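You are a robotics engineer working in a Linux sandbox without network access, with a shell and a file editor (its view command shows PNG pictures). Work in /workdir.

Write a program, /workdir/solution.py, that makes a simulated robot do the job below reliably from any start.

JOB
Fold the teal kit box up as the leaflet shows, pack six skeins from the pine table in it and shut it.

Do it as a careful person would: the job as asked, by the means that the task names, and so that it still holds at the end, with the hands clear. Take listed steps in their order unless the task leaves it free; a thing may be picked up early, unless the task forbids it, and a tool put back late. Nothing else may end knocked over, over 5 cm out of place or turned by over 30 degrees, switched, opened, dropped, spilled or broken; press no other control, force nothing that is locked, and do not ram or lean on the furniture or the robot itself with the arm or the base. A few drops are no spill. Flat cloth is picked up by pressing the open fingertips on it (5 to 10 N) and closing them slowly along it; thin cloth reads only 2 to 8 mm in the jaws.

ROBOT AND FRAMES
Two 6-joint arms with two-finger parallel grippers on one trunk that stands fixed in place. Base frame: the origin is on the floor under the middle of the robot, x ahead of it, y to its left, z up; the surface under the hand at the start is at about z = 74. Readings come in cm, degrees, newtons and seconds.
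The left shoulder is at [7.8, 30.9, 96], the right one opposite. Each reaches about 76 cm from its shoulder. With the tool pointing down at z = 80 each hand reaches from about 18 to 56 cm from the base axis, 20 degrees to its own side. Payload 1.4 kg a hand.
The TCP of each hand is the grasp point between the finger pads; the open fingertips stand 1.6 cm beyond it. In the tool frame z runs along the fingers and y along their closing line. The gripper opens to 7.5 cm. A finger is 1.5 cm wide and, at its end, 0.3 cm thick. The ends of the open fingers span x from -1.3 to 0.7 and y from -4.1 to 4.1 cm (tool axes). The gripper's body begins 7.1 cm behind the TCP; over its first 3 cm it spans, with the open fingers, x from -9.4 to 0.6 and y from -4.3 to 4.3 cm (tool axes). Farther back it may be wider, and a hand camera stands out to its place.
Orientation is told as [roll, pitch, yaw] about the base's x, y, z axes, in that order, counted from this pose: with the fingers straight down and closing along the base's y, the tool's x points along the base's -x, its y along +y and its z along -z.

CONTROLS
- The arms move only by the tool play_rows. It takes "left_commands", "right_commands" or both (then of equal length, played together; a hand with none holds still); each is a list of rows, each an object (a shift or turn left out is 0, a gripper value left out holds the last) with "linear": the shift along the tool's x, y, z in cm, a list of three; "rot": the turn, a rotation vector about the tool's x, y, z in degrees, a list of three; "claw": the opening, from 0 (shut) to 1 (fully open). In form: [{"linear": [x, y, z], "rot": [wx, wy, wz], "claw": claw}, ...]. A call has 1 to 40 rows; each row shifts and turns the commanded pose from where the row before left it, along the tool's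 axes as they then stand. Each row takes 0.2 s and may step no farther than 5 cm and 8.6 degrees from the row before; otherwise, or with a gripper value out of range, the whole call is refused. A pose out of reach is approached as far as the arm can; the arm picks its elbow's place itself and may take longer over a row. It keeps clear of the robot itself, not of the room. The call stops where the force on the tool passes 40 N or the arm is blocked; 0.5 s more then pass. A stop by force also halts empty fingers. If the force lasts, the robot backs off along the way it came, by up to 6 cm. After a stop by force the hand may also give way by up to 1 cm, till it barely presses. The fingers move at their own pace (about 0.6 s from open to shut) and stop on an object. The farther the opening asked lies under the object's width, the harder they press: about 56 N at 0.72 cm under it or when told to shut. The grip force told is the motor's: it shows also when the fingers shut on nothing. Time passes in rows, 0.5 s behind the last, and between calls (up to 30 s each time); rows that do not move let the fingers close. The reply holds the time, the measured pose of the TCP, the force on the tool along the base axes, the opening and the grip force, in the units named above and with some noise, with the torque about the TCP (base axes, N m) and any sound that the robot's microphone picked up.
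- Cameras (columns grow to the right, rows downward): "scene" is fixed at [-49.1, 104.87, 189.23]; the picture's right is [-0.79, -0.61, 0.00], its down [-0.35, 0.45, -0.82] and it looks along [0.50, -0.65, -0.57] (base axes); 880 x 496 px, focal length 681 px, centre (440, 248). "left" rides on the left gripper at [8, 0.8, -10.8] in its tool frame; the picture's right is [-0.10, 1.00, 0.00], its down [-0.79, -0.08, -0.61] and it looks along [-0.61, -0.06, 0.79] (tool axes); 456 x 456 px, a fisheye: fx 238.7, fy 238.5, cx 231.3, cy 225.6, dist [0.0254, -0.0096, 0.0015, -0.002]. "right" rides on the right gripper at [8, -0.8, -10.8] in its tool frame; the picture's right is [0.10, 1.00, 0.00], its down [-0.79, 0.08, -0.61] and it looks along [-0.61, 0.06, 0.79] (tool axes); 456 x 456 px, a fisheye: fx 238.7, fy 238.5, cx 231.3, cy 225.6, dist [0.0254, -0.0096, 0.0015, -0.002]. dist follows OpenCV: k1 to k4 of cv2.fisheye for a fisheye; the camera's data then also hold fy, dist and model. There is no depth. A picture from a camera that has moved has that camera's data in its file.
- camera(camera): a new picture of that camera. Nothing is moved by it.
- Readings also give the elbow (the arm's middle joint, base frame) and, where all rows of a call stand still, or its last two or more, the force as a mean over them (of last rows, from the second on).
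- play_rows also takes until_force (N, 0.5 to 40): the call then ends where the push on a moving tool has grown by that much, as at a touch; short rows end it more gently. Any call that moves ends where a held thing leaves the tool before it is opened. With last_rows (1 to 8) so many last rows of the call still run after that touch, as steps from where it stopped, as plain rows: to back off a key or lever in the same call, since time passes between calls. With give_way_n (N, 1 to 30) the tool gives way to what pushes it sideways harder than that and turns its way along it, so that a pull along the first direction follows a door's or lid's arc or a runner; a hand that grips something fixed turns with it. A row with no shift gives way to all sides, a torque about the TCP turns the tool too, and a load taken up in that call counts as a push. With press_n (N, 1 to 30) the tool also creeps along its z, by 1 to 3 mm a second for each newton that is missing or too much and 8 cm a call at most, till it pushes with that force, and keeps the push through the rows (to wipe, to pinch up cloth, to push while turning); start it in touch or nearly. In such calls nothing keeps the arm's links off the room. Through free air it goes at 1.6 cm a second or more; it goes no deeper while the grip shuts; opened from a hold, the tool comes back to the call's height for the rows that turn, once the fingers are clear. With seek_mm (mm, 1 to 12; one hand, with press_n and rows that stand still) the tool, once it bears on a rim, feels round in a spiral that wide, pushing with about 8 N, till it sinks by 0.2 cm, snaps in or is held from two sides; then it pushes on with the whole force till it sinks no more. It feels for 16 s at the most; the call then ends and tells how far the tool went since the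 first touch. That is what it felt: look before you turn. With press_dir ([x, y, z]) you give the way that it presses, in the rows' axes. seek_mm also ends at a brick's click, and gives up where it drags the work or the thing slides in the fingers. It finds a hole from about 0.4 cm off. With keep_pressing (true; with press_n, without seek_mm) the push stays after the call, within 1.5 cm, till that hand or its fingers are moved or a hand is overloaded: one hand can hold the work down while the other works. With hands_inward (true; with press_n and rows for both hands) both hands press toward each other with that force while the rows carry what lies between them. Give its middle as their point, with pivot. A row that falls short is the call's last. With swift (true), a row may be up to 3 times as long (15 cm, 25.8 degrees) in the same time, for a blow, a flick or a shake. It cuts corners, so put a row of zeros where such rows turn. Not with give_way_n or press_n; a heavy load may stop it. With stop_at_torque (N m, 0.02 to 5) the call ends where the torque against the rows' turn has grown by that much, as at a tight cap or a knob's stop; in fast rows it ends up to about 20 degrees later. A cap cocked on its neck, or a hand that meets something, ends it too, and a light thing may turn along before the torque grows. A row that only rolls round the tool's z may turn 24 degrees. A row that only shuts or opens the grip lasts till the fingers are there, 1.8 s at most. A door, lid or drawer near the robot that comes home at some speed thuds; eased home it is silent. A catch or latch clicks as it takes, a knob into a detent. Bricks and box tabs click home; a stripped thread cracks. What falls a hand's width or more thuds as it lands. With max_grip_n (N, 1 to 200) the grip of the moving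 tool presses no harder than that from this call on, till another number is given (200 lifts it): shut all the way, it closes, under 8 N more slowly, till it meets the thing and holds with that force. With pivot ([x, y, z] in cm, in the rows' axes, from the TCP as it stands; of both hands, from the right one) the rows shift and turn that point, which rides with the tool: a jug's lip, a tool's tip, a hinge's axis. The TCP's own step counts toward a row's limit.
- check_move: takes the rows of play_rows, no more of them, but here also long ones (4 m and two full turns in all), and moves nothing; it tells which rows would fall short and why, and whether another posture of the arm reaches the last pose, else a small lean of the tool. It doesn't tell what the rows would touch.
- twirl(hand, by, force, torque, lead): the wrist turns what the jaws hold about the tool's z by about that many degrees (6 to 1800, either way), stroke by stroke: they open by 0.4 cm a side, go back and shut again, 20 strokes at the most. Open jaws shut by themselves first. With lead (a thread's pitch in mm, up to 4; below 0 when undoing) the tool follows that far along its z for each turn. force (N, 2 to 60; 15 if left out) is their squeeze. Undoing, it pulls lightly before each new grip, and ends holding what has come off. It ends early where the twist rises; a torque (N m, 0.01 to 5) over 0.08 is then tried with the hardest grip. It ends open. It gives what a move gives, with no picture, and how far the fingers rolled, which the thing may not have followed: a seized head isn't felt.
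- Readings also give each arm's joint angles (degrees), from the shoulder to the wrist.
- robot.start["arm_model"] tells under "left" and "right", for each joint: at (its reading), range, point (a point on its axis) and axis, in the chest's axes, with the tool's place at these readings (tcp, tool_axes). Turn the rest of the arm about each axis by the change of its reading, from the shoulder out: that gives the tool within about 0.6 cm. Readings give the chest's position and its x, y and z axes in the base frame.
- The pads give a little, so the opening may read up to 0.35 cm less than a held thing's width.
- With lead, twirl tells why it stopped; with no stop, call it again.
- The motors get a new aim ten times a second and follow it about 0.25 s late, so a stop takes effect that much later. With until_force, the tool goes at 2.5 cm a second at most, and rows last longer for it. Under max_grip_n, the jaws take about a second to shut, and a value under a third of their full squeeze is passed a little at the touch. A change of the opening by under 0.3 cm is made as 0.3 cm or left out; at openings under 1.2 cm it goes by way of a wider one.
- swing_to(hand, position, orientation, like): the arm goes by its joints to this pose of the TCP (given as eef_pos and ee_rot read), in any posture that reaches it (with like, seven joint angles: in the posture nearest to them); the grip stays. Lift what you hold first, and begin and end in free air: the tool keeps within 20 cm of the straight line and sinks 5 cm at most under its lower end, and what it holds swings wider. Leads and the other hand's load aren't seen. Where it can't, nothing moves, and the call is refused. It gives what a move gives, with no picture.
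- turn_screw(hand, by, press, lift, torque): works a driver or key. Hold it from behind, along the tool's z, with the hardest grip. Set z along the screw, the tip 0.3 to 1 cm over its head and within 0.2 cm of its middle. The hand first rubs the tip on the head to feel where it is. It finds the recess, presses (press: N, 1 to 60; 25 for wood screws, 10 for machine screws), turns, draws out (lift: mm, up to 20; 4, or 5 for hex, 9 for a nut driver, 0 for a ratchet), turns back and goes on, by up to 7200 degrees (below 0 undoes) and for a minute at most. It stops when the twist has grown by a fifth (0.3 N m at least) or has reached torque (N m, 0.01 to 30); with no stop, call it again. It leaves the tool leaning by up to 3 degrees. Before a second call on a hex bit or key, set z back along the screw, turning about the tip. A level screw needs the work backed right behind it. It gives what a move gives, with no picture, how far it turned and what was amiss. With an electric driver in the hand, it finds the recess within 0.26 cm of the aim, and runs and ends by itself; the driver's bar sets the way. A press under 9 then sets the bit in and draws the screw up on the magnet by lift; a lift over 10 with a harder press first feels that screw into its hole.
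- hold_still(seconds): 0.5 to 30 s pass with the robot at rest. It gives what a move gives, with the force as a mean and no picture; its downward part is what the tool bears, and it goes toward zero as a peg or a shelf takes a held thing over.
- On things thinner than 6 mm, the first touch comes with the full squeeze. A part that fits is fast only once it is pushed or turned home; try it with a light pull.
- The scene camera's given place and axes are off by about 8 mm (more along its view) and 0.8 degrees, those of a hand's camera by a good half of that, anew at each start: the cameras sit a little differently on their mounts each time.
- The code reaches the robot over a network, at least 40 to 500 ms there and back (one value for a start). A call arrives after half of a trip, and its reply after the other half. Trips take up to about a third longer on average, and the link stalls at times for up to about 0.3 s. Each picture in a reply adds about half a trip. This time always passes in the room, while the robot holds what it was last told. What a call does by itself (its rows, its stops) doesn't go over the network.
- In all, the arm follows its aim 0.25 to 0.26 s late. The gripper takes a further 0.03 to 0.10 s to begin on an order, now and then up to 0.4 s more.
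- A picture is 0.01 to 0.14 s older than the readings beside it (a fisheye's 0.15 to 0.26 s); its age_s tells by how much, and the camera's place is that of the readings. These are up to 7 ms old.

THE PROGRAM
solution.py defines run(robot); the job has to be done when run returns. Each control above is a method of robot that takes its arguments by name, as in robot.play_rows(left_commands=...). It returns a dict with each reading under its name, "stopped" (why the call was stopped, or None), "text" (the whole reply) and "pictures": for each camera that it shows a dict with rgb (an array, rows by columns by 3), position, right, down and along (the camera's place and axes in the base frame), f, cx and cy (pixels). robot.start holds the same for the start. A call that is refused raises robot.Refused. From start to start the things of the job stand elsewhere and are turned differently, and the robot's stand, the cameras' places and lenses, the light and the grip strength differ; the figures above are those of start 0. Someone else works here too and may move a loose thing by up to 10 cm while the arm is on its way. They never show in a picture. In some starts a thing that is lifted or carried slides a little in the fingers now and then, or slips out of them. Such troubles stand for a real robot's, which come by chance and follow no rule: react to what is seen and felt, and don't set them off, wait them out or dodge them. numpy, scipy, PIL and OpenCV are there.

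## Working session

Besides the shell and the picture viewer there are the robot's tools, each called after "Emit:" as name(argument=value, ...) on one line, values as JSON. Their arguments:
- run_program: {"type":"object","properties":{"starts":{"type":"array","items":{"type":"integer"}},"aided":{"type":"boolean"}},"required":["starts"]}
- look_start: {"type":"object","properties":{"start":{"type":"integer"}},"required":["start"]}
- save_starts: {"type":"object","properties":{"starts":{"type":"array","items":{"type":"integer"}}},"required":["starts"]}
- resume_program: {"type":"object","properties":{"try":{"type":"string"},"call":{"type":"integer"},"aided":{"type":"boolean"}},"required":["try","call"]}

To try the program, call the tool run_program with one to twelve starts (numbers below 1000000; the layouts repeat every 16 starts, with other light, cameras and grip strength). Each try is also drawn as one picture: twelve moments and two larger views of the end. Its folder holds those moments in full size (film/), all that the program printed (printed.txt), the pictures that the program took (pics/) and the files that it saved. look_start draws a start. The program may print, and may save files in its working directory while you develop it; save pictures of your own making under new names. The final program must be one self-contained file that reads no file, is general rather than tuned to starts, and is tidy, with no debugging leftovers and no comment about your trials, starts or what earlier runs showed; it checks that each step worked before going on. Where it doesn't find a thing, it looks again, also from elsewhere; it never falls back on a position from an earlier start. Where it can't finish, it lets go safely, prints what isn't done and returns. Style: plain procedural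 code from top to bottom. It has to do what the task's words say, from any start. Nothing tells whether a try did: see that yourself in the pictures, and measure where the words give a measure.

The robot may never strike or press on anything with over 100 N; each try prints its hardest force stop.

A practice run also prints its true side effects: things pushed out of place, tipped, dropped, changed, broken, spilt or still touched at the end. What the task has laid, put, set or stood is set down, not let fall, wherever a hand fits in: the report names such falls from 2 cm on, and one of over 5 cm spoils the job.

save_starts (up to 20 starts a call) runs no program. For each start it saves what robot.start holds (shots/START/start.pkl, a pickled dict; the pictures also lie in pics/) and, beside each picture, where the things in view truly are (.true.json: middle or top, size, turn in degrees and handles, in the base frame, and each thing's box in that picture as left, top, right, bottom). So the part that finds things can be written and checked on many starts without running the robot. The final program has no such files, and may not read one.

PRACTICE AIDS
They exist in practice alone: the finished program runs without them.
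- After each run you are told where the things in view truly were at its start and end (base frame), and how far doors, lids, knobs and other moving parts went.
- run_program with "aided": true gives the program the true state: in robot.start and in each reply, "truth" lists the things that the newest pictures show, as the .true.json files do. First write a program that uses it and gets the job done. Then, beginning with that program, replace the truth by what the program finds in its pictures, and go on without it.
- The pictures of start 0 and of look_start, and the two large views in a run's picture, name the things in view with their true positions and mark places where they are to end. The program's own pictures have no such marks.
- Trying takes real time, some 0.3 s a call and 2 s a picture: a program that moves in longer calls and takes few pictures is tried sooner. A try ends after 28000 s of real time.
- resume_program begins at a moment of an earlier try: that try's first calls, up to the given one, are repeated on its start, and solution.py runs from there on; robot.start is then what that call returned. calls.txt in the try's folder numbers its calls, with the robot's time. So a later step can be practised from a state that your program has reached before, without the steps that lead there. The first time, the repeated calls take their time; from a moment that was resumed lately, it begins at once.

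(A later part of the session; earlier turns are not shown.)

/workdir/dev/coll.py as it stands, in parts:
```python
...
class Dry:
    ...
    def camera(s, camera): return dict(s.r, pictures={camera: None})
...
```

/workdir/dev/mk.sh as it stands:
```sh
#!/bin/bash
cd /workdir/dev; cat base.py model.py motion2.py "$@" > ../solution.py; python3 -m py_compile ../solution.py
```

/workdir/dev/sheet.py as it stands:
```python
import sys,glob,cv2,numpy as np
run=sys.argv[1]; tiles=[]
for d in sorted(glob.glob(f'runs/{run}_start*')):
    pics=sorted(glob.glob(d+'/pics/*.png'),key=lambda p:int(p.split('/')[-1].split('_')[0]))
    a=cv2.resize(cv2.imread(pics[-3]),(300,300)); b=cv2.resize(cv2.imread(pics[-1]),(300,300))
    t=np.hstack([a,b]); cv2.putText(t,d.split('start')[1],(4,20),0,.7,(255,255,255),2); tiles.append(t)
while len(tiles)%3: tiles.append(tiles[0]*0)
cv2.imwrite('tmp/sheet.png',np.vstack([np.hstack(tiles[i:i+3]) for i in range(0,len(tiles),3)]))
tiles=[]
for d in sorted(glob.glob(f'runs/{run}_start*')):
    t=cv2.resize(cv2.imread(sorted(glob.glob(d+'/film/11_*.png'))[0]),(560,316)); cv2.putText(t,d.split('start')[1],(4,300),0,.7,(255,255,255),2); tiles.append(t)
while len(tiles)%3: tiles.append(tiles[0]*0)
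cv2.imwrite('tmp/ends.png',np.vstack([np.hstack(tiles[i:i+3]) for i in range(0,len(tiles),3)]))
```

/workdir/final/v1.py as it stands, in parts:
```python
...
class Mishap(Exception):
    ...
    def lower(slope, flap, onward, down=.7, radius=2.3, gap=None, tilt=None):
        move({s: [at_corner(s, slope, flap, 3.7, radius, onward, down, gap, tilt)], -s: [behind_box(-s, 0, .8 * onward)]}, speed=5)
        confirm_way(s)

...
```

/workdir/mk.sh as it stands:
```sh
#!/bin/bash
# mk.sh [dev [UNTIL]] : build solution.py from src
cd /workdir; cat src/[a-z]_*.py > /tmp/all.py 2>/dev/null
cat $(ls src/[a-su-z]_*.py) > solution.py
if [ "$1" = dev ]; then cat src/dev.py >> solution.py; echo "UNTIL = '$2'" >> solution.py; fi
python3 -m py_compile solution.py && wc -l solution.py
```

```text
truly, at the end (base frame, cm): teal kit box inside top [34.1, 0.4, 74.3], turned -91.0 degrees; leaf pair middle [32.5, 36.8, 79.5], turned 0.0 degrees; leaf pair middle [32.5, 42.0, 79.5], turned 0.0 degrees; teal kit box left side middle [34.0, 10.0, 76.5], turned to 89.9 degrees (shut 90.0, open 0.0); teal kit box left lid wing middle [34.5, 9.4, 76.9], turned to 94.5 degrees (shut 90.0, open 0.0); teal kit box right side middle [33.8, -9.3, 76.5], turned to 89.5 degrees (shut 90.0, open 0.0); teal kit box right lid wing middle [34.3, -8.8, 76.9], turned to 91.9 degrees (shut 90.0, open 0.0); leaf pair middle [32.5, 47.2, 79.5], turned 0.0 degrees; leaf stand middle [32.5, 47.2, 75.5], turned -90.0 degrees; leaf pair middle [32.5, 52.4, 79.5], turned 0.0 degrees; teal kit box lid middle [34.6, 0.3, 78.6], turned to 94.5 degrees (shut 90.0, open 0.0); teal kit box wall top middle [27.3, 0.4, 78.9], turned to 80.1 degrees (shut 90.0, open 0.0); teal kit box inner wall middle [27.7, 0.4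, 76.7], turned to 98.9 degrees (shut 90.0, open 0.0); teal kit box lid flap middle [28.1, 0.4, 76.5], turned to 85.2 degrees (shut 90.0, open 0.0); teal kit box front wall middle [27.0, 0.4, 76.5], turned to 89.5 degrees (shut 90.0, open 0.0); teal kit box back wall middle [40.9, 0.3, 76.5], turned to 87.5 degrees (shut 90.0, open 0.0)
truly, parts that move: teal kit box right front ear turns from 90 (shut) to 0 (open) degrees: -0 at the start, -77 to 151.2 on the way, 89.6 at the end; teal kit box right side turns from 90 (shut) to 0 (open) degrees: 0 at the start, 0 to 160.3 on the way, 89.5 at the end; teal kit box right back ear turns from 90 (shut) to 0 (open) degrees: 0 at the start, -77 to 150.9 on the way, 89.4 at the end; teal kit box front wall turns from 90 (shut) to 0 (open) degrees: -0 at the start, -0 to 90.6 on the way, 89.5 at the end; teal kit box wall top turns from 90 (shut) to 0 (open) degrees: -0 at the start, -0.1 to 98.2 on the way, 80.1 at the end; teal kit box left side turns from 90 (shut) to 0 (open) degrees: 0 at the start, 0 to 160.3 on the way, 89.9 at the end; teal kit box left front ear turns from 90 (shut) to 0 (open) degrees: -0 at the start, -77 to 150.3 on the way, 89.6 at the end; teal kit box left back ear turns from 90 (shut) to 0 (open) degrees: 0 at the start, -77 to 151.2 on the way, 89.4 at the end

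start 3010: the program ran to its end; ended at 1433 s after 835 calls; force stops 0; side effects: none; picture: runs/093_start3010/film.png
truly, at the start (base frame, cm): teal kit box middle [32.5, -4.9, 74.1], turned -97.0 degrees; skein middle [47.7, -28.4, 75.3], turned -8.0 degrees; teal kit box inside top [32.6, -4.9, 74.3], turned -97.0 degrees; skein middle [41.2, 15.8, 75.3], turned -141.0 degrees; skein middle [27.2, -29.0, 75.3], turned -44.0 degrees; skein middle [32.3, 14.8, 75.3], turned -171.0 degrees; skein middle [62.3, 9.3, 75.3], turned -82.0 degrees; skein middle [36.8, -28.5, 75.3], turned -7.0 degrees; leaf pair middle [27.5, 42.2, 79.5], turned 0.0 degrees; leaf pair middle [27.5, 47.4, 79.5], turned 0.0 degrees; leaf pair middle [27.5, 37.0, 79.5], turned 0.0 degrees; leaf pair middle [27.5, 52.6, 79.5], turned 0.0 degrees; leaf stand middle [27.5, 42.2, 75.5], turned -90.0 degrees; leaf pair middle [27.5, 31.8, 79.5], turned 0.0 degrees; white planter middle [39.5, 54.5, 76.7], turned -90.0 degrees; teal kit box right side middle [30.9, -16.8, 74.1], turned to 0.0 degrees (shut 90.0, open 0.0)
truly, at the end (base frame, cm): teal kit box inside top [34.5, 0.3, 74.3], turned -90.0 degrees; leaf pair middle [27.5, 31.8, 79.5], turned 0.0 degrees; leaf pair middle [27.5, 37.0, 79.5], turned 0.0 degrees; leaf pair middle [27.5, 42.2, 79.5], turned 0.0 degrees; teal kit box left side middle [34.2, 10.0, 76.5], turned to 89.5 degrees (shut 90.0, open 0.0); teal kit box left lid wing middle [34.7, 9.4, 76.9], turned to 94.5 degrees (shut 90.0, open 0.0); teal kit box right side middle [34.3, -9.4, 76.5], turned to 89.5 degrees (shut 90.0, open 0.0); teal kit box right lid wing middle [34.8, -8.8, 76.9], turned to 93.9 degrees (shut 90.0,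 open 0.0); leaf stand middle [27.5, 42.2, 75.5], turned -90.0 degrees; leaf pair middle [27.5, 47.4, 79.5], turned 0.0 degrees; leaf pair middle [27.5, 52.6, 79.5], turned 0.0 degrees; teal kit box lid middle [35.0, 0.3, 78.7], turned to 94.1 degrees (shut 90.0, open 0.0); teal kit box wall top middle [27.7, 0.3, 78.9], turned to 80.4 degrees (shut 90.0, open 0.0); teal kit box inner wall middle [28.1, 0.3, 76.7], turned to 98.6 degrees (shut 90.0, open 0.0); teal kit box lid flap middle [28.5, 0.3, 76.5], turned to 85.7 degrees (shut 90.0, open 0.0); teal kit box front wall middle [27.4, 0.3, 76.5], turned to 89.5 degrees (shut 90.0, open 0.0)
truly, parts that move: teal kit box right side turns from 90 (shut) to 0 (open) degrees: 0 at the start, 0 to 159.9 on the way, 89.5 at the end; teal kit box right back ear turns from 90 (shut) to 0 (open) degrees: 0 at the start, -75.7 to 150.9 on the way, 89.8 at the end; teal kit box right front ear turns from 90 (shut) to 0 (open) degrees: -0 at the start, -75.8 to 150.6 on the way, 89.6 at the end; teal kit box left side turns from 90 (shut) to 0 (open) degrees: 0 at the start, 0 to 160.3 on the way, 89.5 at the end; teal kit box left back ear turns from 90 (shut) to 0 (open) degrees: 0 at the start, -77.1 to 151.4 on the way, 89.4 at the end; teal kit box back wall turns from 90 (shut) to 0 (open) degrees: -0 at the start, -0.9 to 90.5 on the way, 87.7 at the end; teal kit box left front ear turns from 90 (shut) to 0 (open) degrees: -0 at the start, -77.1 to 151.1 on the way, 89.6 at the end; teal kit box left lid wing turns from 90 (shut) to 0 (open) degrees: 0 at the start, -0.3 to 161.1 on the way, 94.5 at the end

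start 3019: the program ran to its end; ended at 1477 s after 835 calls; force stops 0; side effects: none; picture: runs/093_start3019/film.png
truly, at the start (base frame, cm): teal kit box middle [37.2, 6.8, 74.1], turned -91.0 degrees; skein middle [50.5, 26.7, 75.3], turned -84.0 degrees; teal kit box inside top [37.4, 6.8, 74.3], turned -91.0 degrees; skein middle [27.3, -16.4, 75.3], turned -53.0 degrees; skein middle [38.5, -15.7, 75.3], turned -5.0 degrees; skein middle [48.7, -16.3, 75.3], turned 33.0 degrees; skein middle [30.5, 31.8, 75.3], turned 164.0 degrees; skein middle [39.3, 32.1, 75.3], turned -128.0 degrees; leaf pair middle [27.5, 46.8, 79.5], turned 0.0 degrees; leaf pair middle [27.5, 52.0, 79.5], turned 0.0 degrees; leaf pair middle [27.5, 57.2, 79.5], turned 0.0 degrees; leaf pair middle [27.5, 62.4, 79.5], turned 0.0 degrees; leaf stand middle [27.5, 57.2, 75.5], turned -90.0 degrees; short flipper middle [33.6, -52.7, 75.0], turned -87.0 degrees; long flipper middle [24.2, -53.0, 74.9], turned -94.0 degrees; turtle tail middle [42.5, -50.8, 74.8], turned -90.0 degrees
truly, at the end (base frame, cm): teal kit box inside top [34.3, 5.2, 74.3], turned -91.0 degrees; teal kit box left side middle [34.2, 14.8, 76.5], turned to 90.4 degrees (shut 90.0, open 0.0); teal kit box left lid wing middle [34.7, 14.3, 76.9], turned to 93.9 degrees (shut 90.0, open 0.0); leaf pair middle [27.5, 46.8, 79.5], turned 0.0 degrees; teal kit box wall top middle [27.5, 5.3, 78.9], turned to 79.9 degrees (shut 90.0, open 0.0); teal kit box lid middle [34.8, 5.2, 78.7], turned to 94.3 degrees (shut 90.0, open 0.0); teal kit box inner wall middle [27.9, 5.3, 76.7], turned to 99.1 degrees (shut 90.0, open 0.0); teal kit box lid flap middle [28.3, 5.3, 76.6], turned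 to 85.4 degrees (shut 90.0, open 0.0); teal kit box front wall middle [27.2, 5.3, 76.5], turned to 89.5 degrees (shut 90.0, open 0.0); teal kit box right side middle [34.0, -4.5, 76.5], turned to 89.8 degrees (shut 90.0, open 0.0); teal kit box back wall middle [41.1, 5.1, 76.5], turned to 87.4 degrees (shut 90.0, open 0.0); leaf pair middle [27.5, 52.0, 79.5], turned 0.0 degrees; turtle tail middle [42.5, -50.8, 74.8], turned -90.0 degrees; short flipper middle [33.6, -52.7, 75.0], turned -87.0 degrees; leaflet middle [64.0, -32.2, 87.3], turned -91.0 degrees; long flipper middle [24.2, -53.0, 74.9], turned -94.0 degrees
truly, parts that move: teal kit box left front ear turns from 90 (shut) to 0 (open) degrees: -0 at the start, -74.2 to 150.7 on the way, 89.6 at the end; teal kit box left side turns from 90 (shut) to 0 (open) degrees: 0 at the start, 0 to 159.4 on the way, 90.4 at the end; teal kit box left back ear turns from 90 (shut) to 0 (open) degrees: 0 at the start, -74.1 to 152 on the way, 89.4 at the end; teal kit box front wall turns from 90 (shut) to 0 (open) degrees: -0 at the start, -0 to 90.6 on the way, 89.5 at the end; teal kit box wall top turns from 90 (shut) to 0 (open) degrees: -0 at the start, -0.4 to 98.3 on the way, 79.9 at the end; teal kit box inner wall turns from 90 (shut) to 0 (open) degrees: -0 at the start, -0 to 111.5 on the way, 99.1 at the end; teal kit box right side turns from 90 (shut) to 0 (open) degrees: 0 at the start, 0 to 159.9 on the way, 89.8 at the end; teal kit box back wall turns from 90 (shut) to 0 (open) degrees: -0 at the start, -0.9 to 90.5 on the way, 87.4 at the end
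```

```bash
cd /workdir; wc -c runs/093_*/printed.txt | head -13; python3 dev/sheet.py 093; cat -n runs/093_start1012/calls.txt | awk '$2>=740' | grep -nE 'camera|hold_still' | awk '{printf "%s:%s:%s  ", $3,$4,$6}'; echo; ls runs/093_start1012/pics/*.png | sed 's/.*\///' | sort -n | tail -32 | tr '\n' ' '
```

```text
58 runs/093_start1012/printed.txt
 0 runs/093_start1013/printed.txt
 0 runs/093_start1014/printed.txt
 0 runs/093_start1015/printed.txt
 0 runs/093_start2004/printed.txt
 0 runs/093_start2005/printed.txt
 0 runs/093_start2006/printed.txt
 0 runs/093_start2007/printed.txt
 0 runs/093_start3008/printed.txt
 0 runs/093_start3009/printed.txt
 0 runs/093_start3010/printed.txt
 0 runs/093_start3019/printed.txt
58 total
741:1276.5:camera  745:1282.1:camera  749:1287.1:camera  753:1292.1:camera  757:1297.1:camera  761:1302.1:camera  777:1325.1:camera  779:1329.1:camera  781:1330.7:camera  785:1336.4:camera  789:1341.4:camera  793:1346.4:camera  807:1365.7:camera  809:1369.4:camera  811:1371.0:camera  815:1376.6:camera  819:1381.6:camera  823:1386.6:camera  837:1407.3:camera  839:1411.4:camera  841:1413.0:camera  845:1418.6:camera  849:1423.6:camera  853:1428.6:camera  867:1448.1:camera  869:1451.5:camera  871:1453.2:camera  872:1454.3:hold_still  873:1454.5:camera  877:1461.0:camera  908:1521.5:hold_still  910:1524.3:camera  912:1528.1:camera  914:1533.2:camera  916:1538.9:camera  918:1545.1:camera  922:1554.0:camera  931:1568.7:camera  935:1575.5:camera  959:1621.3:hold_still  967:1644.0:hold_still  969:1646.8:camera  971:1651.9:camera  975:1660.5:camera  984:1675.4:camera  988:1682.5:camera  1012:1728.1:hold_still  1020:1750.9:hold_still  1022:1753.6:camera  1024:1758.0:camera  1028:1766.6:camera  1037:1781.6:camera  1041:1788.5:camera  1065:1834.1:hold_still  1073:1856.9:hold_still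  1075:1859.6:camera  1079:1868.0:camera  1088:1884.8:camera  1090:1887.9:camera  1092:1891.7:camera  1094:1896.3:camera  1098:1902.6:camera  1123:1949.8:hold_still  1131:1972.5:hold_still  1133:1975.3:camera  
917_left.png 931_left.png 933_left.png 935_left.png 937_left.png 942_right.png 975_left.png 977_left.png 979_left.png 982_left.png 984_left.png 988_right.png 997_right.png 1001_right.png 1036_left.png 1038_left.png 1042_right.png 1051_right.png 1055_right.png 1090_left.png 1092_left.png 1096_right.png 1105_right.png 1109_right.png 1144_left.png 1148_right.png 1157_right.png 1159_right.png 1161_right.png 1164_right.png 1168_right.png 1203_left.png 
```

View /workdir/runs/093_start1012/film.png

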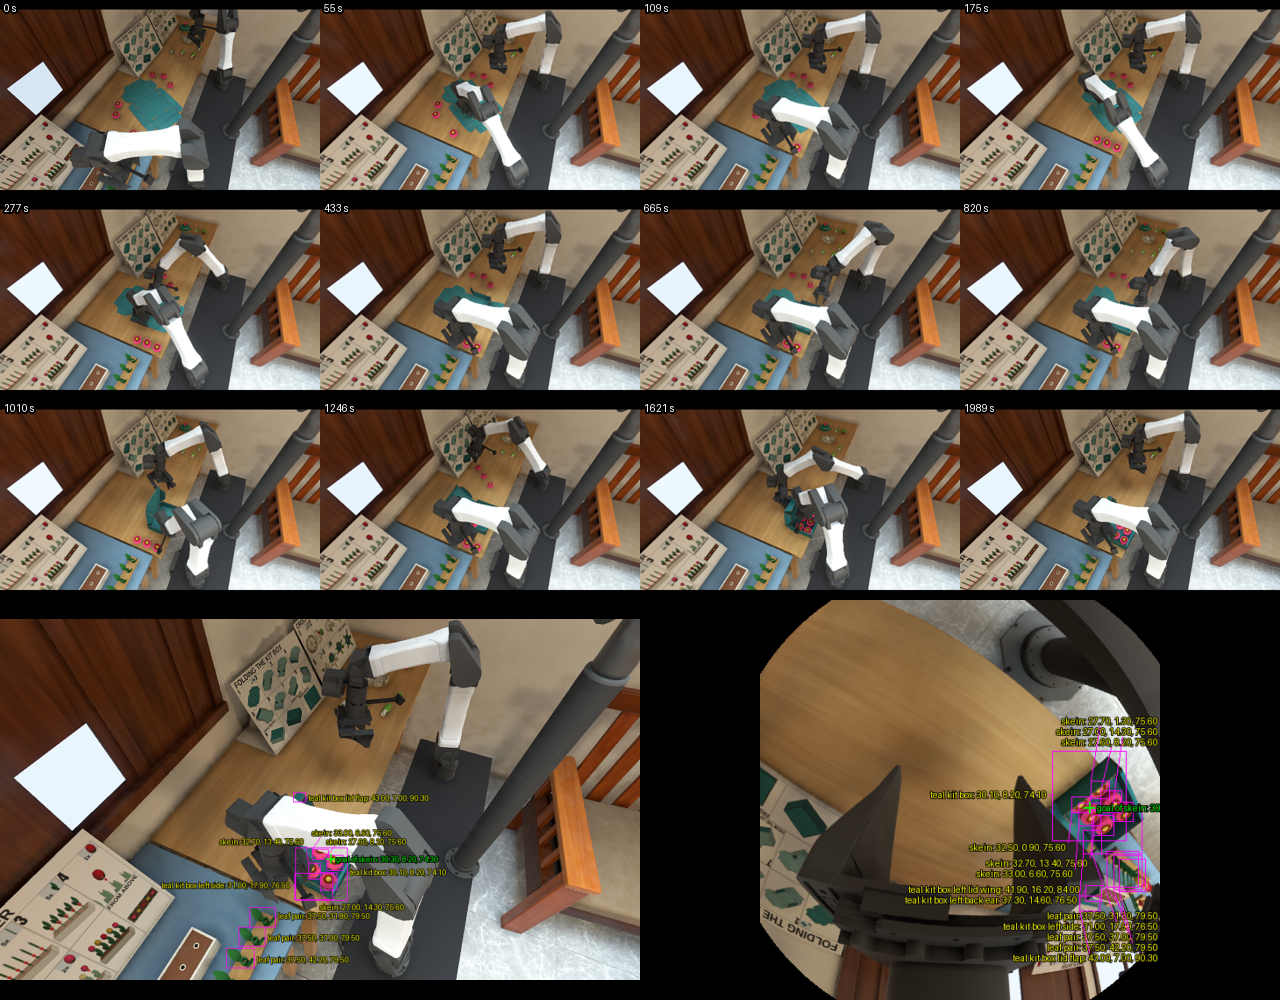

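```bash
cd /workdir; python3 - <<'E'
import cv2,numpy as np
n='937_left 942_right 975_left 977_left 979_left 982_left 984_left 988_right 997_right 1001_right 1036_left 1038_left'.split()
T=[]
for k in n:
    a=cv2.imread(f'runs/093_start1012/pics/{k}.png'); cv2.putText(a,k,(4,20),0,.7,(255,255,255),2); T.append(a)
cv2.imwrite('tmp/v.png',np.vstack([np.hstack(T[i:i+4]) for i in range(0,12,4)]))
E
sed -n 874,912p runs/093_start1012/calls.txt | tr '\n' ';'; echo; grep -n 'MARK pack' -A60 runs/090_start60/log.txt | cut -c1-200
```

```text
874 1457.1 s play_rows;875 1457.9 s swing_to;876 1461.0 s play_rows;877 1461.0 s camera;878 1462.5 s play_rows;879 1463.8 s play_rows;880 1464.8 s play_rows;881 1465.6 s play_rows;882 1468.8 s play_rows;883 1470.4 s play_rows;884 1472.8 s play_rows;885 1474.4 s play_rows;886 1476.0 s play_rows;887 1478.4 s play_rows;888 1480.2 s play_rows;889 1482.0 s play_rows;890 1486.7 s play_rows;891 1488.0 s play_rows;892 1489.2 s play_rows;893 1490.6 s play_rows;894 1491.8 s play_rows;895 1492.8 s play_rows;896 1493.8 s play_rows;897 1494.7 s play_rows;898 1495.9 s play_rows;899 1497.4 s play_rows;900 1498.4 s play_rows;901 1500.7 s play_rows;902 1501.7 s play_rows;903 1504.9 s play_rows;904 1505.7 s swing_to;905 1507.5 s play_rows;906 1510.1 s play_rows;907 1511.0 s swing_to;908 1521.5 s hold_still;909 1524.2 s play_rows;910 1524.3 s camera;911 1528.0 s play_rows;912 1528.1 s camera;
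651:MARK pack call 757 time 1394.5 | sL=90 beL=89 feL=90 sR=89 feR=89 beR=89 back=44 front=90 inner=96 rim=83 wR=93 wL=93 flap=54
652-758 travel:579<take_front:1339 R -6.38,7.24,9.79 e-0.0,0.2,-0.2 F-0,-0,-0 o4.0 | 
653-   LOOK#109 R confirm_place:1022<take_front True 34.2,-0.1,-0.3 true 34.5,0.0,74.1,0.0,0.0 fit 69/0.63/0.02/0.12
654-760 take_front:1341<hold_front R -6.53,7.06,2.95 e-0.2,0.1,-0.1 F-0,0,1 o4.0 | 
655-761 take_front:1342<hold_front R -6.60,7.10,2.91 e-0.2,0.1,-0.1 F-0,0,1 o1.2 | back=43
656-762 grip:598<take_front:1343 R -6.63,7.10,2.91 e-0.3,0.1,-0.1 F-0,0,1 o0.9 | inner=98
657-763 hold_front:1350<close_lid R -6.65,7.15,2.86 e-0.3,0.1,-0.1 F0,0,-3 o0.9 | 
658-764 travel:579<take_corner:1627 L 17.98,0.48,21.22 e-0.0,-0.0,0.1 F-1,0,1 o7.4 | 
659-765 take_corner:1628<close_lid L 21.23,0.48,10.48 e-0.1,-0.0,0.1 F-0,0,0 o7.4 | 
660-766 take_corner:1629<close_lid L 7.40,0.37,16.03 e-0.2,-0.1,-0.2 F-1,-0,0 o7.4 | box 34.5,0.0,74.2,0.0,0.0 lid=5 back=86
661-767 take_corner:1634<close_lid L 2.73,0.51,15.75 e0.5,0.0,-0.1 F-2,-1,-0 o7.4 | lid=23 back=91
662-768 take_corner:1635<close_lid L 2.18,0.58,15.79 e-0.0,0.1,0.1 F-1,-0,-0 o3.4 | lid=25
663-769 take_corner:1636<close_lid L 1.91,0.12,15.88 e-0.3,-0.4,0.2 F-1,1,-1 o3.1 | flap=56
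664-770 take_corner:1638<close_lid L 2.85,0.26,13.88 e-0.2,-0.2,-0.1 F2,1,-3 o3.8 | box 34.5,0.0,74.1,0.0,0.0 flap=93 lid=27
665-771 get_behind:1643<close_lid R -6.26,6.86,5.74 e0.1,-0.1,0.2 F0,-1,-1 o2.0 | rim=82 inner=97
666-772 get_behind:1644<close_lid R 9.09,-0.25,3.84 e0.1,0.2,0.1 F-0,-0,0 o0.0 | box 34.5,0.1,74.1,0.0,0.0 back=90
667-773 get_behind:1646<close_lid R 7.38,-0.89,3.33 e-0.0,0.3,-0.4 F-1,-1,-1 o0.0 | 
668-774 lower:1670<tuck_flap L 1.88,0.33,12.51 e0.3,-0.2,0.3 F1,-0,-5 o4.5 R 7.09,-0.97,3.41 e-0.3,0.2,-0.3 F-3,-0,-0 o0.0 | box 34.4,0.1,74.1,0.0,0.0 flap=91 back=90 lid=35 beR=90 beL=90
669-775 lower:1670<tuck_flap L 0.52,0.43,11.35 e0.1,-0.1,0.2 F3,-0,-5 o4.0 R 7.07,-0.97,3.43 e-0.3,0.2,-0.3 F-3,-0,-0 o0.0 | box 34.3,0.1,74.1,0.0,0.0 flap=102 lid=47
670-776 lower:1670<tuck_flap L -0.52,0.41,10.14 e-0.1,-0.1,0.0 F3,0,-3 o4.3 R 7.07,-0.96,3.43 e-0.3,0.2,-0.3 F-3,-0,-0 o0.0 | flap=98 lid=57
671-777 lower:1670<tuck_flap L -0.97,0.37,9.59 e-0.1,-0.1,0.1 F4,0,-3 o4.3 R 7.07,-0.99,3.47 e-0.3,0.2,-0.2 F-3,-0,0 o0.0 | flap=97 lid=61
672-778 lower:1670<tuck_flap L -1.34,0.43,8.98 e-0.2,-0.1,0.1 F4,0,-2 o4.3 R 7.05,-1.01,3.58 e-0.3,0.2,-0.1 F-3,-0,-0 o0.0 | box 34.3,0.2,74.1,0.0,0.0 lid=66
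673-779 lower:1670<tuck_flap L -1.55,0.41,8.48 e-0.2,-0.1,0.0 F3,1,-1 o4.3 R 7.04,-1.01,3.57 e-0.4,0.2,-0.1 F-3,-0,0 o0.0 | lid=69
674-780 lower:1670<tuck_flap L -1.86,0.38,7.27 e-0.0,-0.1,0.1 F6,-1,-5 o4.1 R 7.11,-1.05,3.57 e-0.3,0.1,-0.1 F-3,0,0 o0.0 | flap=102 back=89 lid=79
675-781 lower:1670<tuck_flap L -1.94,0.44,6.99 e-0.1,-0.1,-0.1 F-0,1,-1 o4.7 R 7.21,-0.98,3.68 e-0.2,0.2,-0.0 F-1,-0,-0 o0.0 | box 34.1,0.3,74.1,-1.0,0.0 flap=92 back=86 lid=83 beR=89
676-782 lower:1670<tuck_flap L -1.95,0.73,6.70 e-0.1,0.2,-0.3 F-1,0,-0 o5.3 R 7.23,-1.14,3.76 e-0.2,0.1,0.1 F-0,0,0 o0.0 | box 33.9,0.4,74.1,-1.0,0.0 
677-783 press_lid:1652<close_lid L -1.47,0.75,4.94 e0.3,0.2,-0.2 F-1,-0,-2 o7.5 | box 34.1,0.5,74.1,-1.0,0.0 back=88 flap=85 lid=95 beR=90
678-784 wait:606<press_lid:1655 L -1.48,0.75,4.90 e0.3,0.2,-0.2 F-1,-0,-2 o7.5 R 7.27,-1.19,3.81 e-0.1,0.0,0.1 F0,0,-0 o0.0 | 
679-785 press_lid:1656<close_lid L -1.85,0.62,6.09 e-0.1,0.1,0.1 F-0,-0,1 o7.5 | flap=84 lid=95
680-786 close_lid:1695<close R 9.81,12.96,9.88 e-0.2,-0.0,-0.1 F-1,1,1 o0.0 | wL=91
681-787 travel:579<home:630 R -2.44,26.93,19.05 e0.1,0.1,0.0 F0,-0,-0 o7.5 | 
682-789 rise:613<let_go:861 L -5.37,0.59,18.95 e0.1,0.1,-0.0 F-0,-0,1 o7.5 | 
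683-790 travel:579<home:630 L -2.24,27.22,18.88 e-0.1,0.1,-0.1 F0,-0,2 o7.5 | wR=93
684-792 wait:606<check:1709 L -2.21,27.22,18.90 e-0.0,0.1,-0.1 F0,-0,2 o7.5 R -2.39,26.95,19.21 e0.1,0.1,0.2 F-0,-0,-1 o7.5 | 
685-793 travel:579<inspect:792 L -0.03,7.92,22.69 e-0.1,-0.1,-0.1 F-0,0,1 o7.5 | 
686-   LOOK#110 L inspect:793<check True 33.9,0.4,-1.1 true 34.1,0.5,74.1,-1.0,0.0 back=83.1(87.5) lid=96.6(95.4) fit 215/0.87/0.00/0.14
687-795 travel:579<home:630 L -2.45,26.61,19.03 e-0.0,0.0,0.0 F-0,-0,1 o7.5 | 
688-MARK shut call 796 time 1484.8 | sL=90 beL=90 feL=90 sR=89 feR=89 beR=90 back=88 front=90 inner=97 rim=82 wR=93 wL=91 lid=95 flap=84
689-FINISHED
```

View /workdir/tmp/v.png

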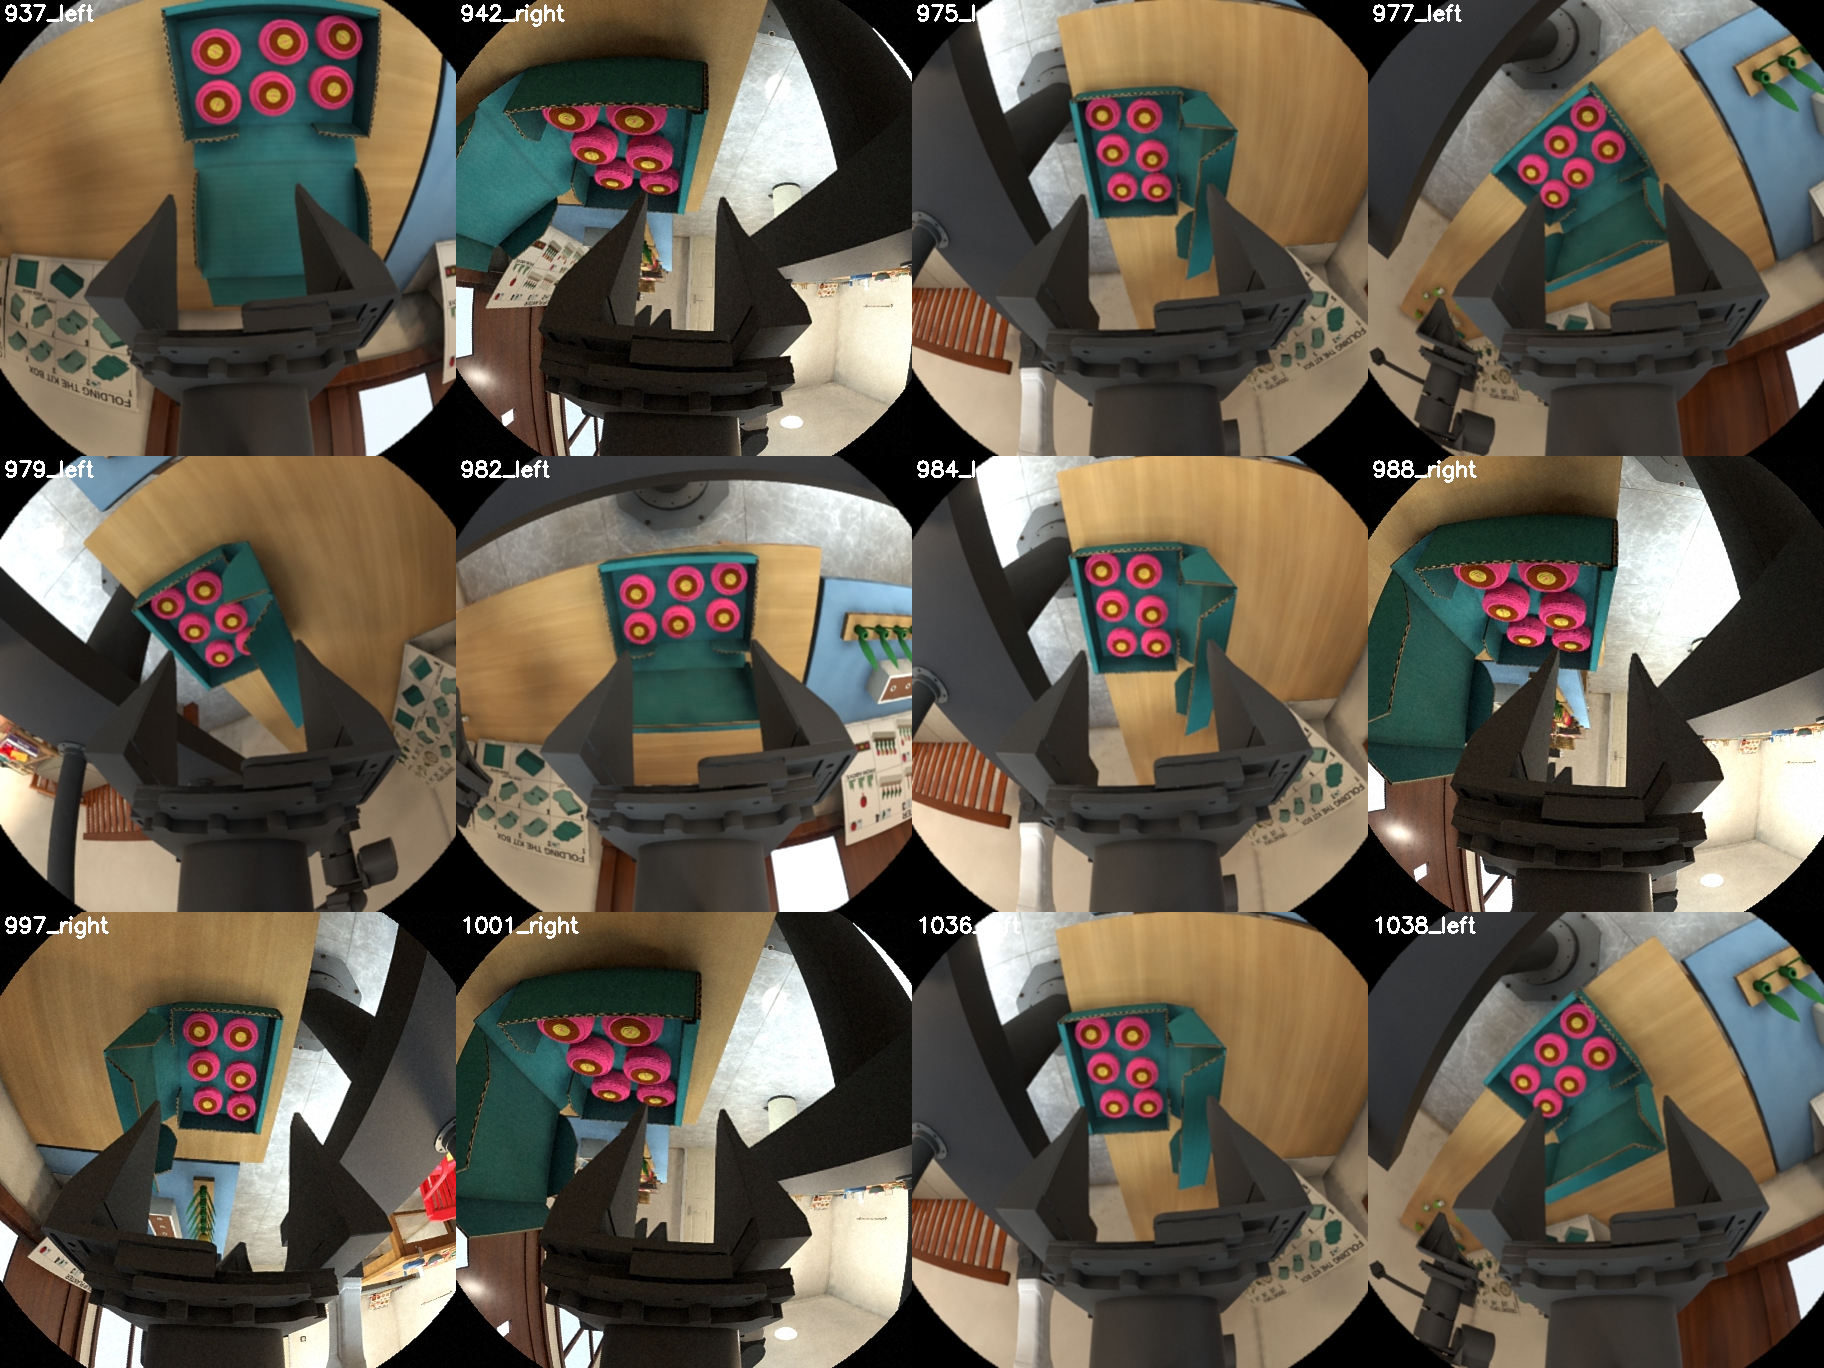

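```bash
cd /workdir
cat > x/peek.py <<'E'
def run(robot):
    r = robot.start
    print({k: r[k] for k in r if k.endswith(('eef_pos', 'ee_rot', 'opening', '_force'))})
    seen = {}
    for cam in ('scene', 'left', 'right'):
        for t in robot.camera(camera=cam).get('truth', []):
            if 'box' in t['name'] or t['name'] == 'skein':
                seen[t['name'] + (str(t['centre']) if t['name'] == 'skein' else '')] = t
    for n, t in seen.items(): print(n, t['centre'], t.get('now'), t.get('yaw'), t.get('tilt'))
E
cp x/peek.py solution.py
```

```text
(no output)
```

Emit:
resume_program(try="093_start1012", call=898, aided=true)

```text
start 1012: the program crashed; ended at 1496 s after 3 calls; force stops 0; side effects: kit box back is still touched; kit box lid is still touched; kit box flap is still touched; picture: runs/094_start1012/film.png
truly, at the start (base frame, cm): teal kit box middle [41.4, -5.2, 74.1], turned -118.0 degrees; skein middle [61.7, 10.8, 75.3], turned -101.0 degrees; teal kit box inside top [41.6, -5.3, 74.3], turned -118.0 degrees; skein middle [39.4, -27.3, 75.3], turned -83.0 degrees; skein middle [64.7, 3.4, 75.3], turned -172.0 degrees; skein middle [47.4, -33.9, 75.3], turned -48.0 degrees; skein middle [56.2, -31.9, 75.3], turned 17.0 degrees; skein middle [45.4, 17.5, 75.3], turned 161.0 degrees; leaf pair middle [37.5, 42.2, 79.5], turned 0.0 degrees; leaf pair middle [37.5, 37.0, 79.5], turned 0.0 degrees; long flipper middle [34.2, -68.0, 74.9], turned -94.0 degrees; leaf pair middle [37.5, 47.4, 79.5], turned 0.0 degrees; leaf pair middle [37.5, 31.8, 79.5], turned 0.0 degrees; leaf pair middle [37.5, 52.6, 79.5], turned 0.0 degrees; leaf stand middle [37.5, 42.2, 75.5], turned -90.0 degrees; short flipper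 middle [43.6, -67.7, 75.0], turned -87.0 degrees
truly, at the end (base frame, cm): teal kit box middle [34.7, 1.2, 74.1], turned -92.0 degrees; skein middle [31.3, 8.0, 75.6], turned -84.0 degrees; skein middle [37.9, -5.1, 75.6], turned 13.0 degrees; teal kit box lid flap middle [29.0, 1.4, 80.9], turned to 86.9 degrees (shut 90.0, open 0.0); teal kit box back wall middle [41.7, 1.0, 76.5], turned to 87.2 degrees (shut 90.0, open 0.0); teal kit box wall top middle [28.2, 1.4, 78.9], turned to 84.1 degrees (shut 90.0, open 0.0); teal kit box inner wall middle [28.6, 1.4, 76.6], turned to 94.9 degrees (shut 90.0, open 0.0); teal kit box lid middle [35.8, 1.2, 80.8], turned to 75.1 degrees (shut 90.0, open 0.0); teal kit box front wall middle [27.8, 1.4, 76.5], turned to 90.6 degrees (shut 90.0, open 0.0); teal kit box right back ear middle [41.1, -6.1, 76.5], turned to 89.3 degrees (shut 90.0, open 0.0); teal kit box left back ear middle [41.5, 8.0, 76.5], turned to 90.0 degrees (shut 90.0, open 0.0); teal kit box left front ear middle [28.4, 8.2, 76.6], turned to 90.9 degrees (shut 90.0, open 0.0); teal kit box left lid wing middle [35.2, 10.2, 79.2], turned to 95.7 degrees (shut 90.0, open 0.0); teal kit box right lid wing middle [34.7, -7.9, 79.2], turned to 94.4 degrees (shut 90.0, open 0.0); teal kit box left side middle [35.0, 10.9, 76.5], turned to 88.9 degrees (shut 90.0, open 0.0); teal kit box right side middle [34.4, -8.5, 76.5], turned to 88.9 degrees (shut 90.0, open 0.0)
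truly, parts that move: teal kit box left front ear turns from 90 (shut) to 0 (open) degrees: -0 at the start, -75.6 to 150.8 on the way, 90.9 at the end; teal kit box right side turns from 90 (shut) to 0 (open) degrees: 0 at the start, 0 to 160.1 on the way, 88.9 at the end; teal kit box right back ear turns from 90 (shut) to 0 (open) degrees: 0 at the start, -76.3 to 150.7 on the way, 89.3 at the end; teal kit box right front ear turns from 90 (shut) to 0 (open) degrees: -0 at the start, -76.3 to 151.9 on the way, 89.6 at the end; teal kit box left side turns from 90 (shut) to 0 (open) degrees: 0 at the start, 0 to 159.9 on the way, 88.9 at the end; teal kit box front wall turns from 90 (shut) to 0 (open) degrees: -0 at the start, -0 to 90.7 on the way, 90.6 at the end; teal kit box wall top turns from 90 (shut) to 0 (open) degrees: -0 at the start, -0.7 to 98.1 on the way, 84.1 at the end; teal kit box inner wall turns from 90 (shut) to 0 (open) degrees: -0 at the start, -0.2 to 109.8 on the way, 94.9 at the end
{'left_eef_pos': [28.82, 0.31, 84.24], 'left_ee_rot': [33.1, -26.2, -105.4], 'left_force': [-9.9, 5.7, 19.3], 'left_opening': 4.24, 'left_gripper_force': 7.3, 'right_eef_pos': [42.83, 0.84, 79.11], 'right_ee_rot': [47.8, -32.9, 50.6], 'right_force': [4.8, 0.4, -0.1], 'right_opening': 0.0, 'right_gripper_force': 33.9}
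teal kit box [34.7, 1.2, 74.1] None -92.0 0
skein[31.9, 2.2, 75.6] [31.9, 2.2, 75.6] None 157.0 0
Traceback (most recent call last):
  File "solution.py", line 9, in run
    for n, t in seen.items(): print(n, t['centre'], t.get('now'), t.get('yaw'), t.get('tilt'))
                                       ~^^^^^^^^^^
KeyError: 'centre'
```

```bash
cd /workdir; cp final/v1.py solution.py; ls runs/094*/pics
```

```text
965_scene.json
965_scene.png
966_left.json
966_left.png
967_right.json
967_right.png
```

```bash
cd /workdir; python3 - <<'E'
import cv2,numpy as np
d='runs/094_start1012/pics/'
a=cv2.imread(d+'966_left.png'); b=cv2.imread(d+'967_right.png')
cv2.imwrite('tmp/v.png',np.hstack([cv2.resize(a[60:360,80:380],(700,700),interpolation=cv2.INTER_CUBIC),cv2.resize(b,(700,700))]))
E
python3 - <<'E'
import glob,re
for f in sorted(glob.glob('/workdir/runs/0[89][0235]_start*/log.txt')):
    t=open(f).read()
    if 'MARK pack' not in t: continue
    st={}; out=[]
    for l in t.split('MARK pack')[1].split('\n'):
        for k,v in re.findall(r'\b(flap|lid|back)=(-?\d+)(?![\d.(])',l): st[k]=int(v)
        m=re.search(r' L (\S+) e(\S+) F(\S+) o(\S+)',l)
        if ('lower' in l or 'take_corner' in l) and m: out.append((l.split()[1][:5],st.get('flap'),m[4],m[3].split(',')[0],m[1].split(',')[2]))
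    lo=[o for o in out if o[0]=='lower']; tc=[o for o in out if o[0]!='lower']
    print(f.split('/')[-2].replace('_start','/'), tc[-1][1], '|', *[f'{o[1]}' for o in lo[:7]], '| o', lo[5][2], 'F', lo[5][3], lo[6][3], 'z', lo[6][4], len(lo))
E
```

```text
082/18 94 | 93 104 103 103 103 103 100 | o 4.2 F 3 2 z 7.13 9
082/19 93 | 89 98 97 97 95 95 95 | o 4.1 F 4 4 z 7.37 9
082/20 90 | 88 99 99 99 99 99 99 | o 4.1 F 4 4 z 7.06 9
082/21 94 | 91 102 102 102 102 102 100 | o 4.2 F 4 4 z 7.11 9
082/22 95 | 103 114 114 114 114 114 111 | o 4.0 F 2 1 z 7.10 9
082/23 91 | 88 100 100 100 100 100 98 | o 4.1 F 4 4 z 7.14 9
082/24 95 | 94 103 103 103 103 103 101 | o 4.1 F 4 4 z 7.22 9
082/25 92 | 91 100 100 100 100 100 98 | o 4.1 F 3 4 z 7.03 9
082/26 97 | 99 109 109 110 110 110 109 | o 4.2 F 3 0 z 7.17 9
082/27 95 | 92 107 107 106 106 106 104 | o 4.1 F 4 6 z 7.07 9
082/29 88 | 88 99 99 99 99 98 97 | o 4.2 F 4 3 z 7.08 9
082/30 93 | 89 98 98 98 98 99 99 | o 4.2 F 4 5 z 7.05 9
083/13 94 | 92 104 102 102 102 102 100 | o 4.1 F 4 3 z 7.00 9
083/17 95 | 96 104 104 103 103 103 101 | o 4.2 F 3 4 z 7.04 9
083/28 92 | 90 102 102 101 101 101 99 | o 4.2 F 3 3 z 7.12 9
083/31 94 | 92 100 100 100 100 100 98 | o 4.2 F 4 4 z 7.04 9
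083/32 95 | 93 107 102 105 105 104 102 | o 4.1 F 2 2 z 7.15 9
083/35 91 | 90 99 96 96 94 94 96 | o 4.2 F 3 5 z 8.04 16
083/36 93 | 90 93 93 93 93 93 98 | o 4.2 F 5 5 z 7.22 9
083/38 96 | 94 106 106 106 106 106 105 | o 4.2 F 4 3 z 7.04 9
083/41 94 | 93 102 102 102 102 102 102 | o 4.2 F 4 4 z 6.84 9
083/44 92 | 88 98 97 97 97 97 96 | o 4.1 F 3 3 z 7.13 9
083/48 93 | 93 104 104 104 104 104 100 | o 4.1 F 3 4 z 7.12 9
085/47 95 | 95 113 113 113 113 113 112 | o 4.2 F 1 2 z 7.26 9
085/50 94 | 92 103 103 102 102 102 102 | o 4.2 F 3 3 z 7.20 9
085/51 69 | 89 97 95 94 92 92 94 | o 4.1 F 3 3 z 7.19 9
085/52 93 | 89 96 96 96 96 96 98 | o 4.1 F 5 4 z 6.95 9
085/53 94 | 94 105 105 105 105 105 103 | o 4.2 F 3 4 z 7.13 9
085/54 89 | 89 98 98 97 97 97 96 | o 4.1 F 5 4 z 7.00 9
085/55 96 | 95 102 102 102 102 101 98 | o 4.2 F 3 4 z 7.12 9
085/56 93 | 92 103 103 103 103 103 101 | o 4.1 F 3 4 z 6.97 9
085/57 91 | 90 96 96 96 96 96 95 | o 4.2 F 5 6 z 7.11 9
085/58 97 | 99 109 109 109 109 109 107 | o 4.0 F 4 4 z 7.07 9
085/59 95 | 92 102 102 102 102 102 100 | o 4.1 F 5 5 z 7.13 9
090/60 93 | 91 102 98 97 97 97 102 | o 4.3 F 3 6 z 7.27 9
090/61 94 | 95 105 105 105 105 105 103 | o 4.1 F 4 4 z 7.11 9
090/62 94 | 90 97 97 97 97 97 97 | o 4.1 F 5 5 z 7.07 9
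090/63 94 | 91 99 98 98 98 98 98 | o 4.2 F 5 5 z 7.08 9
090/64 96 | 93 103 103 103 103 103 101 | o 4.1 F 3 2 z 6.99 9
090/65 95 | 53 53 53 53 53 53 53 | o 4.1 F 1 -0 z 6.36 18
090/66 94 | 100 109 106 105 105 105 102 | o 4.2 F 3 3 z 7.03 9
090/67 94 | 92 100 100 99 99 99 98 | o 4.2 F 3 4 z 7.11 9
090/68 94 | 92 101 101 101 101 101 101 | o 4.2 F 4 4 z 7.19 9
090/69 95 | 92 104 104 104 104 104 102 | o 4.2 F 4 4 z 7.03 9
090/70 94 | 91 101 101 101 101 101 101 | o 4.2 F 4 4 z 7.07 9
090/71 93 | 90 108 102 102 100 100 98 | o 4.3 F 3 4 z 7.14 9
```

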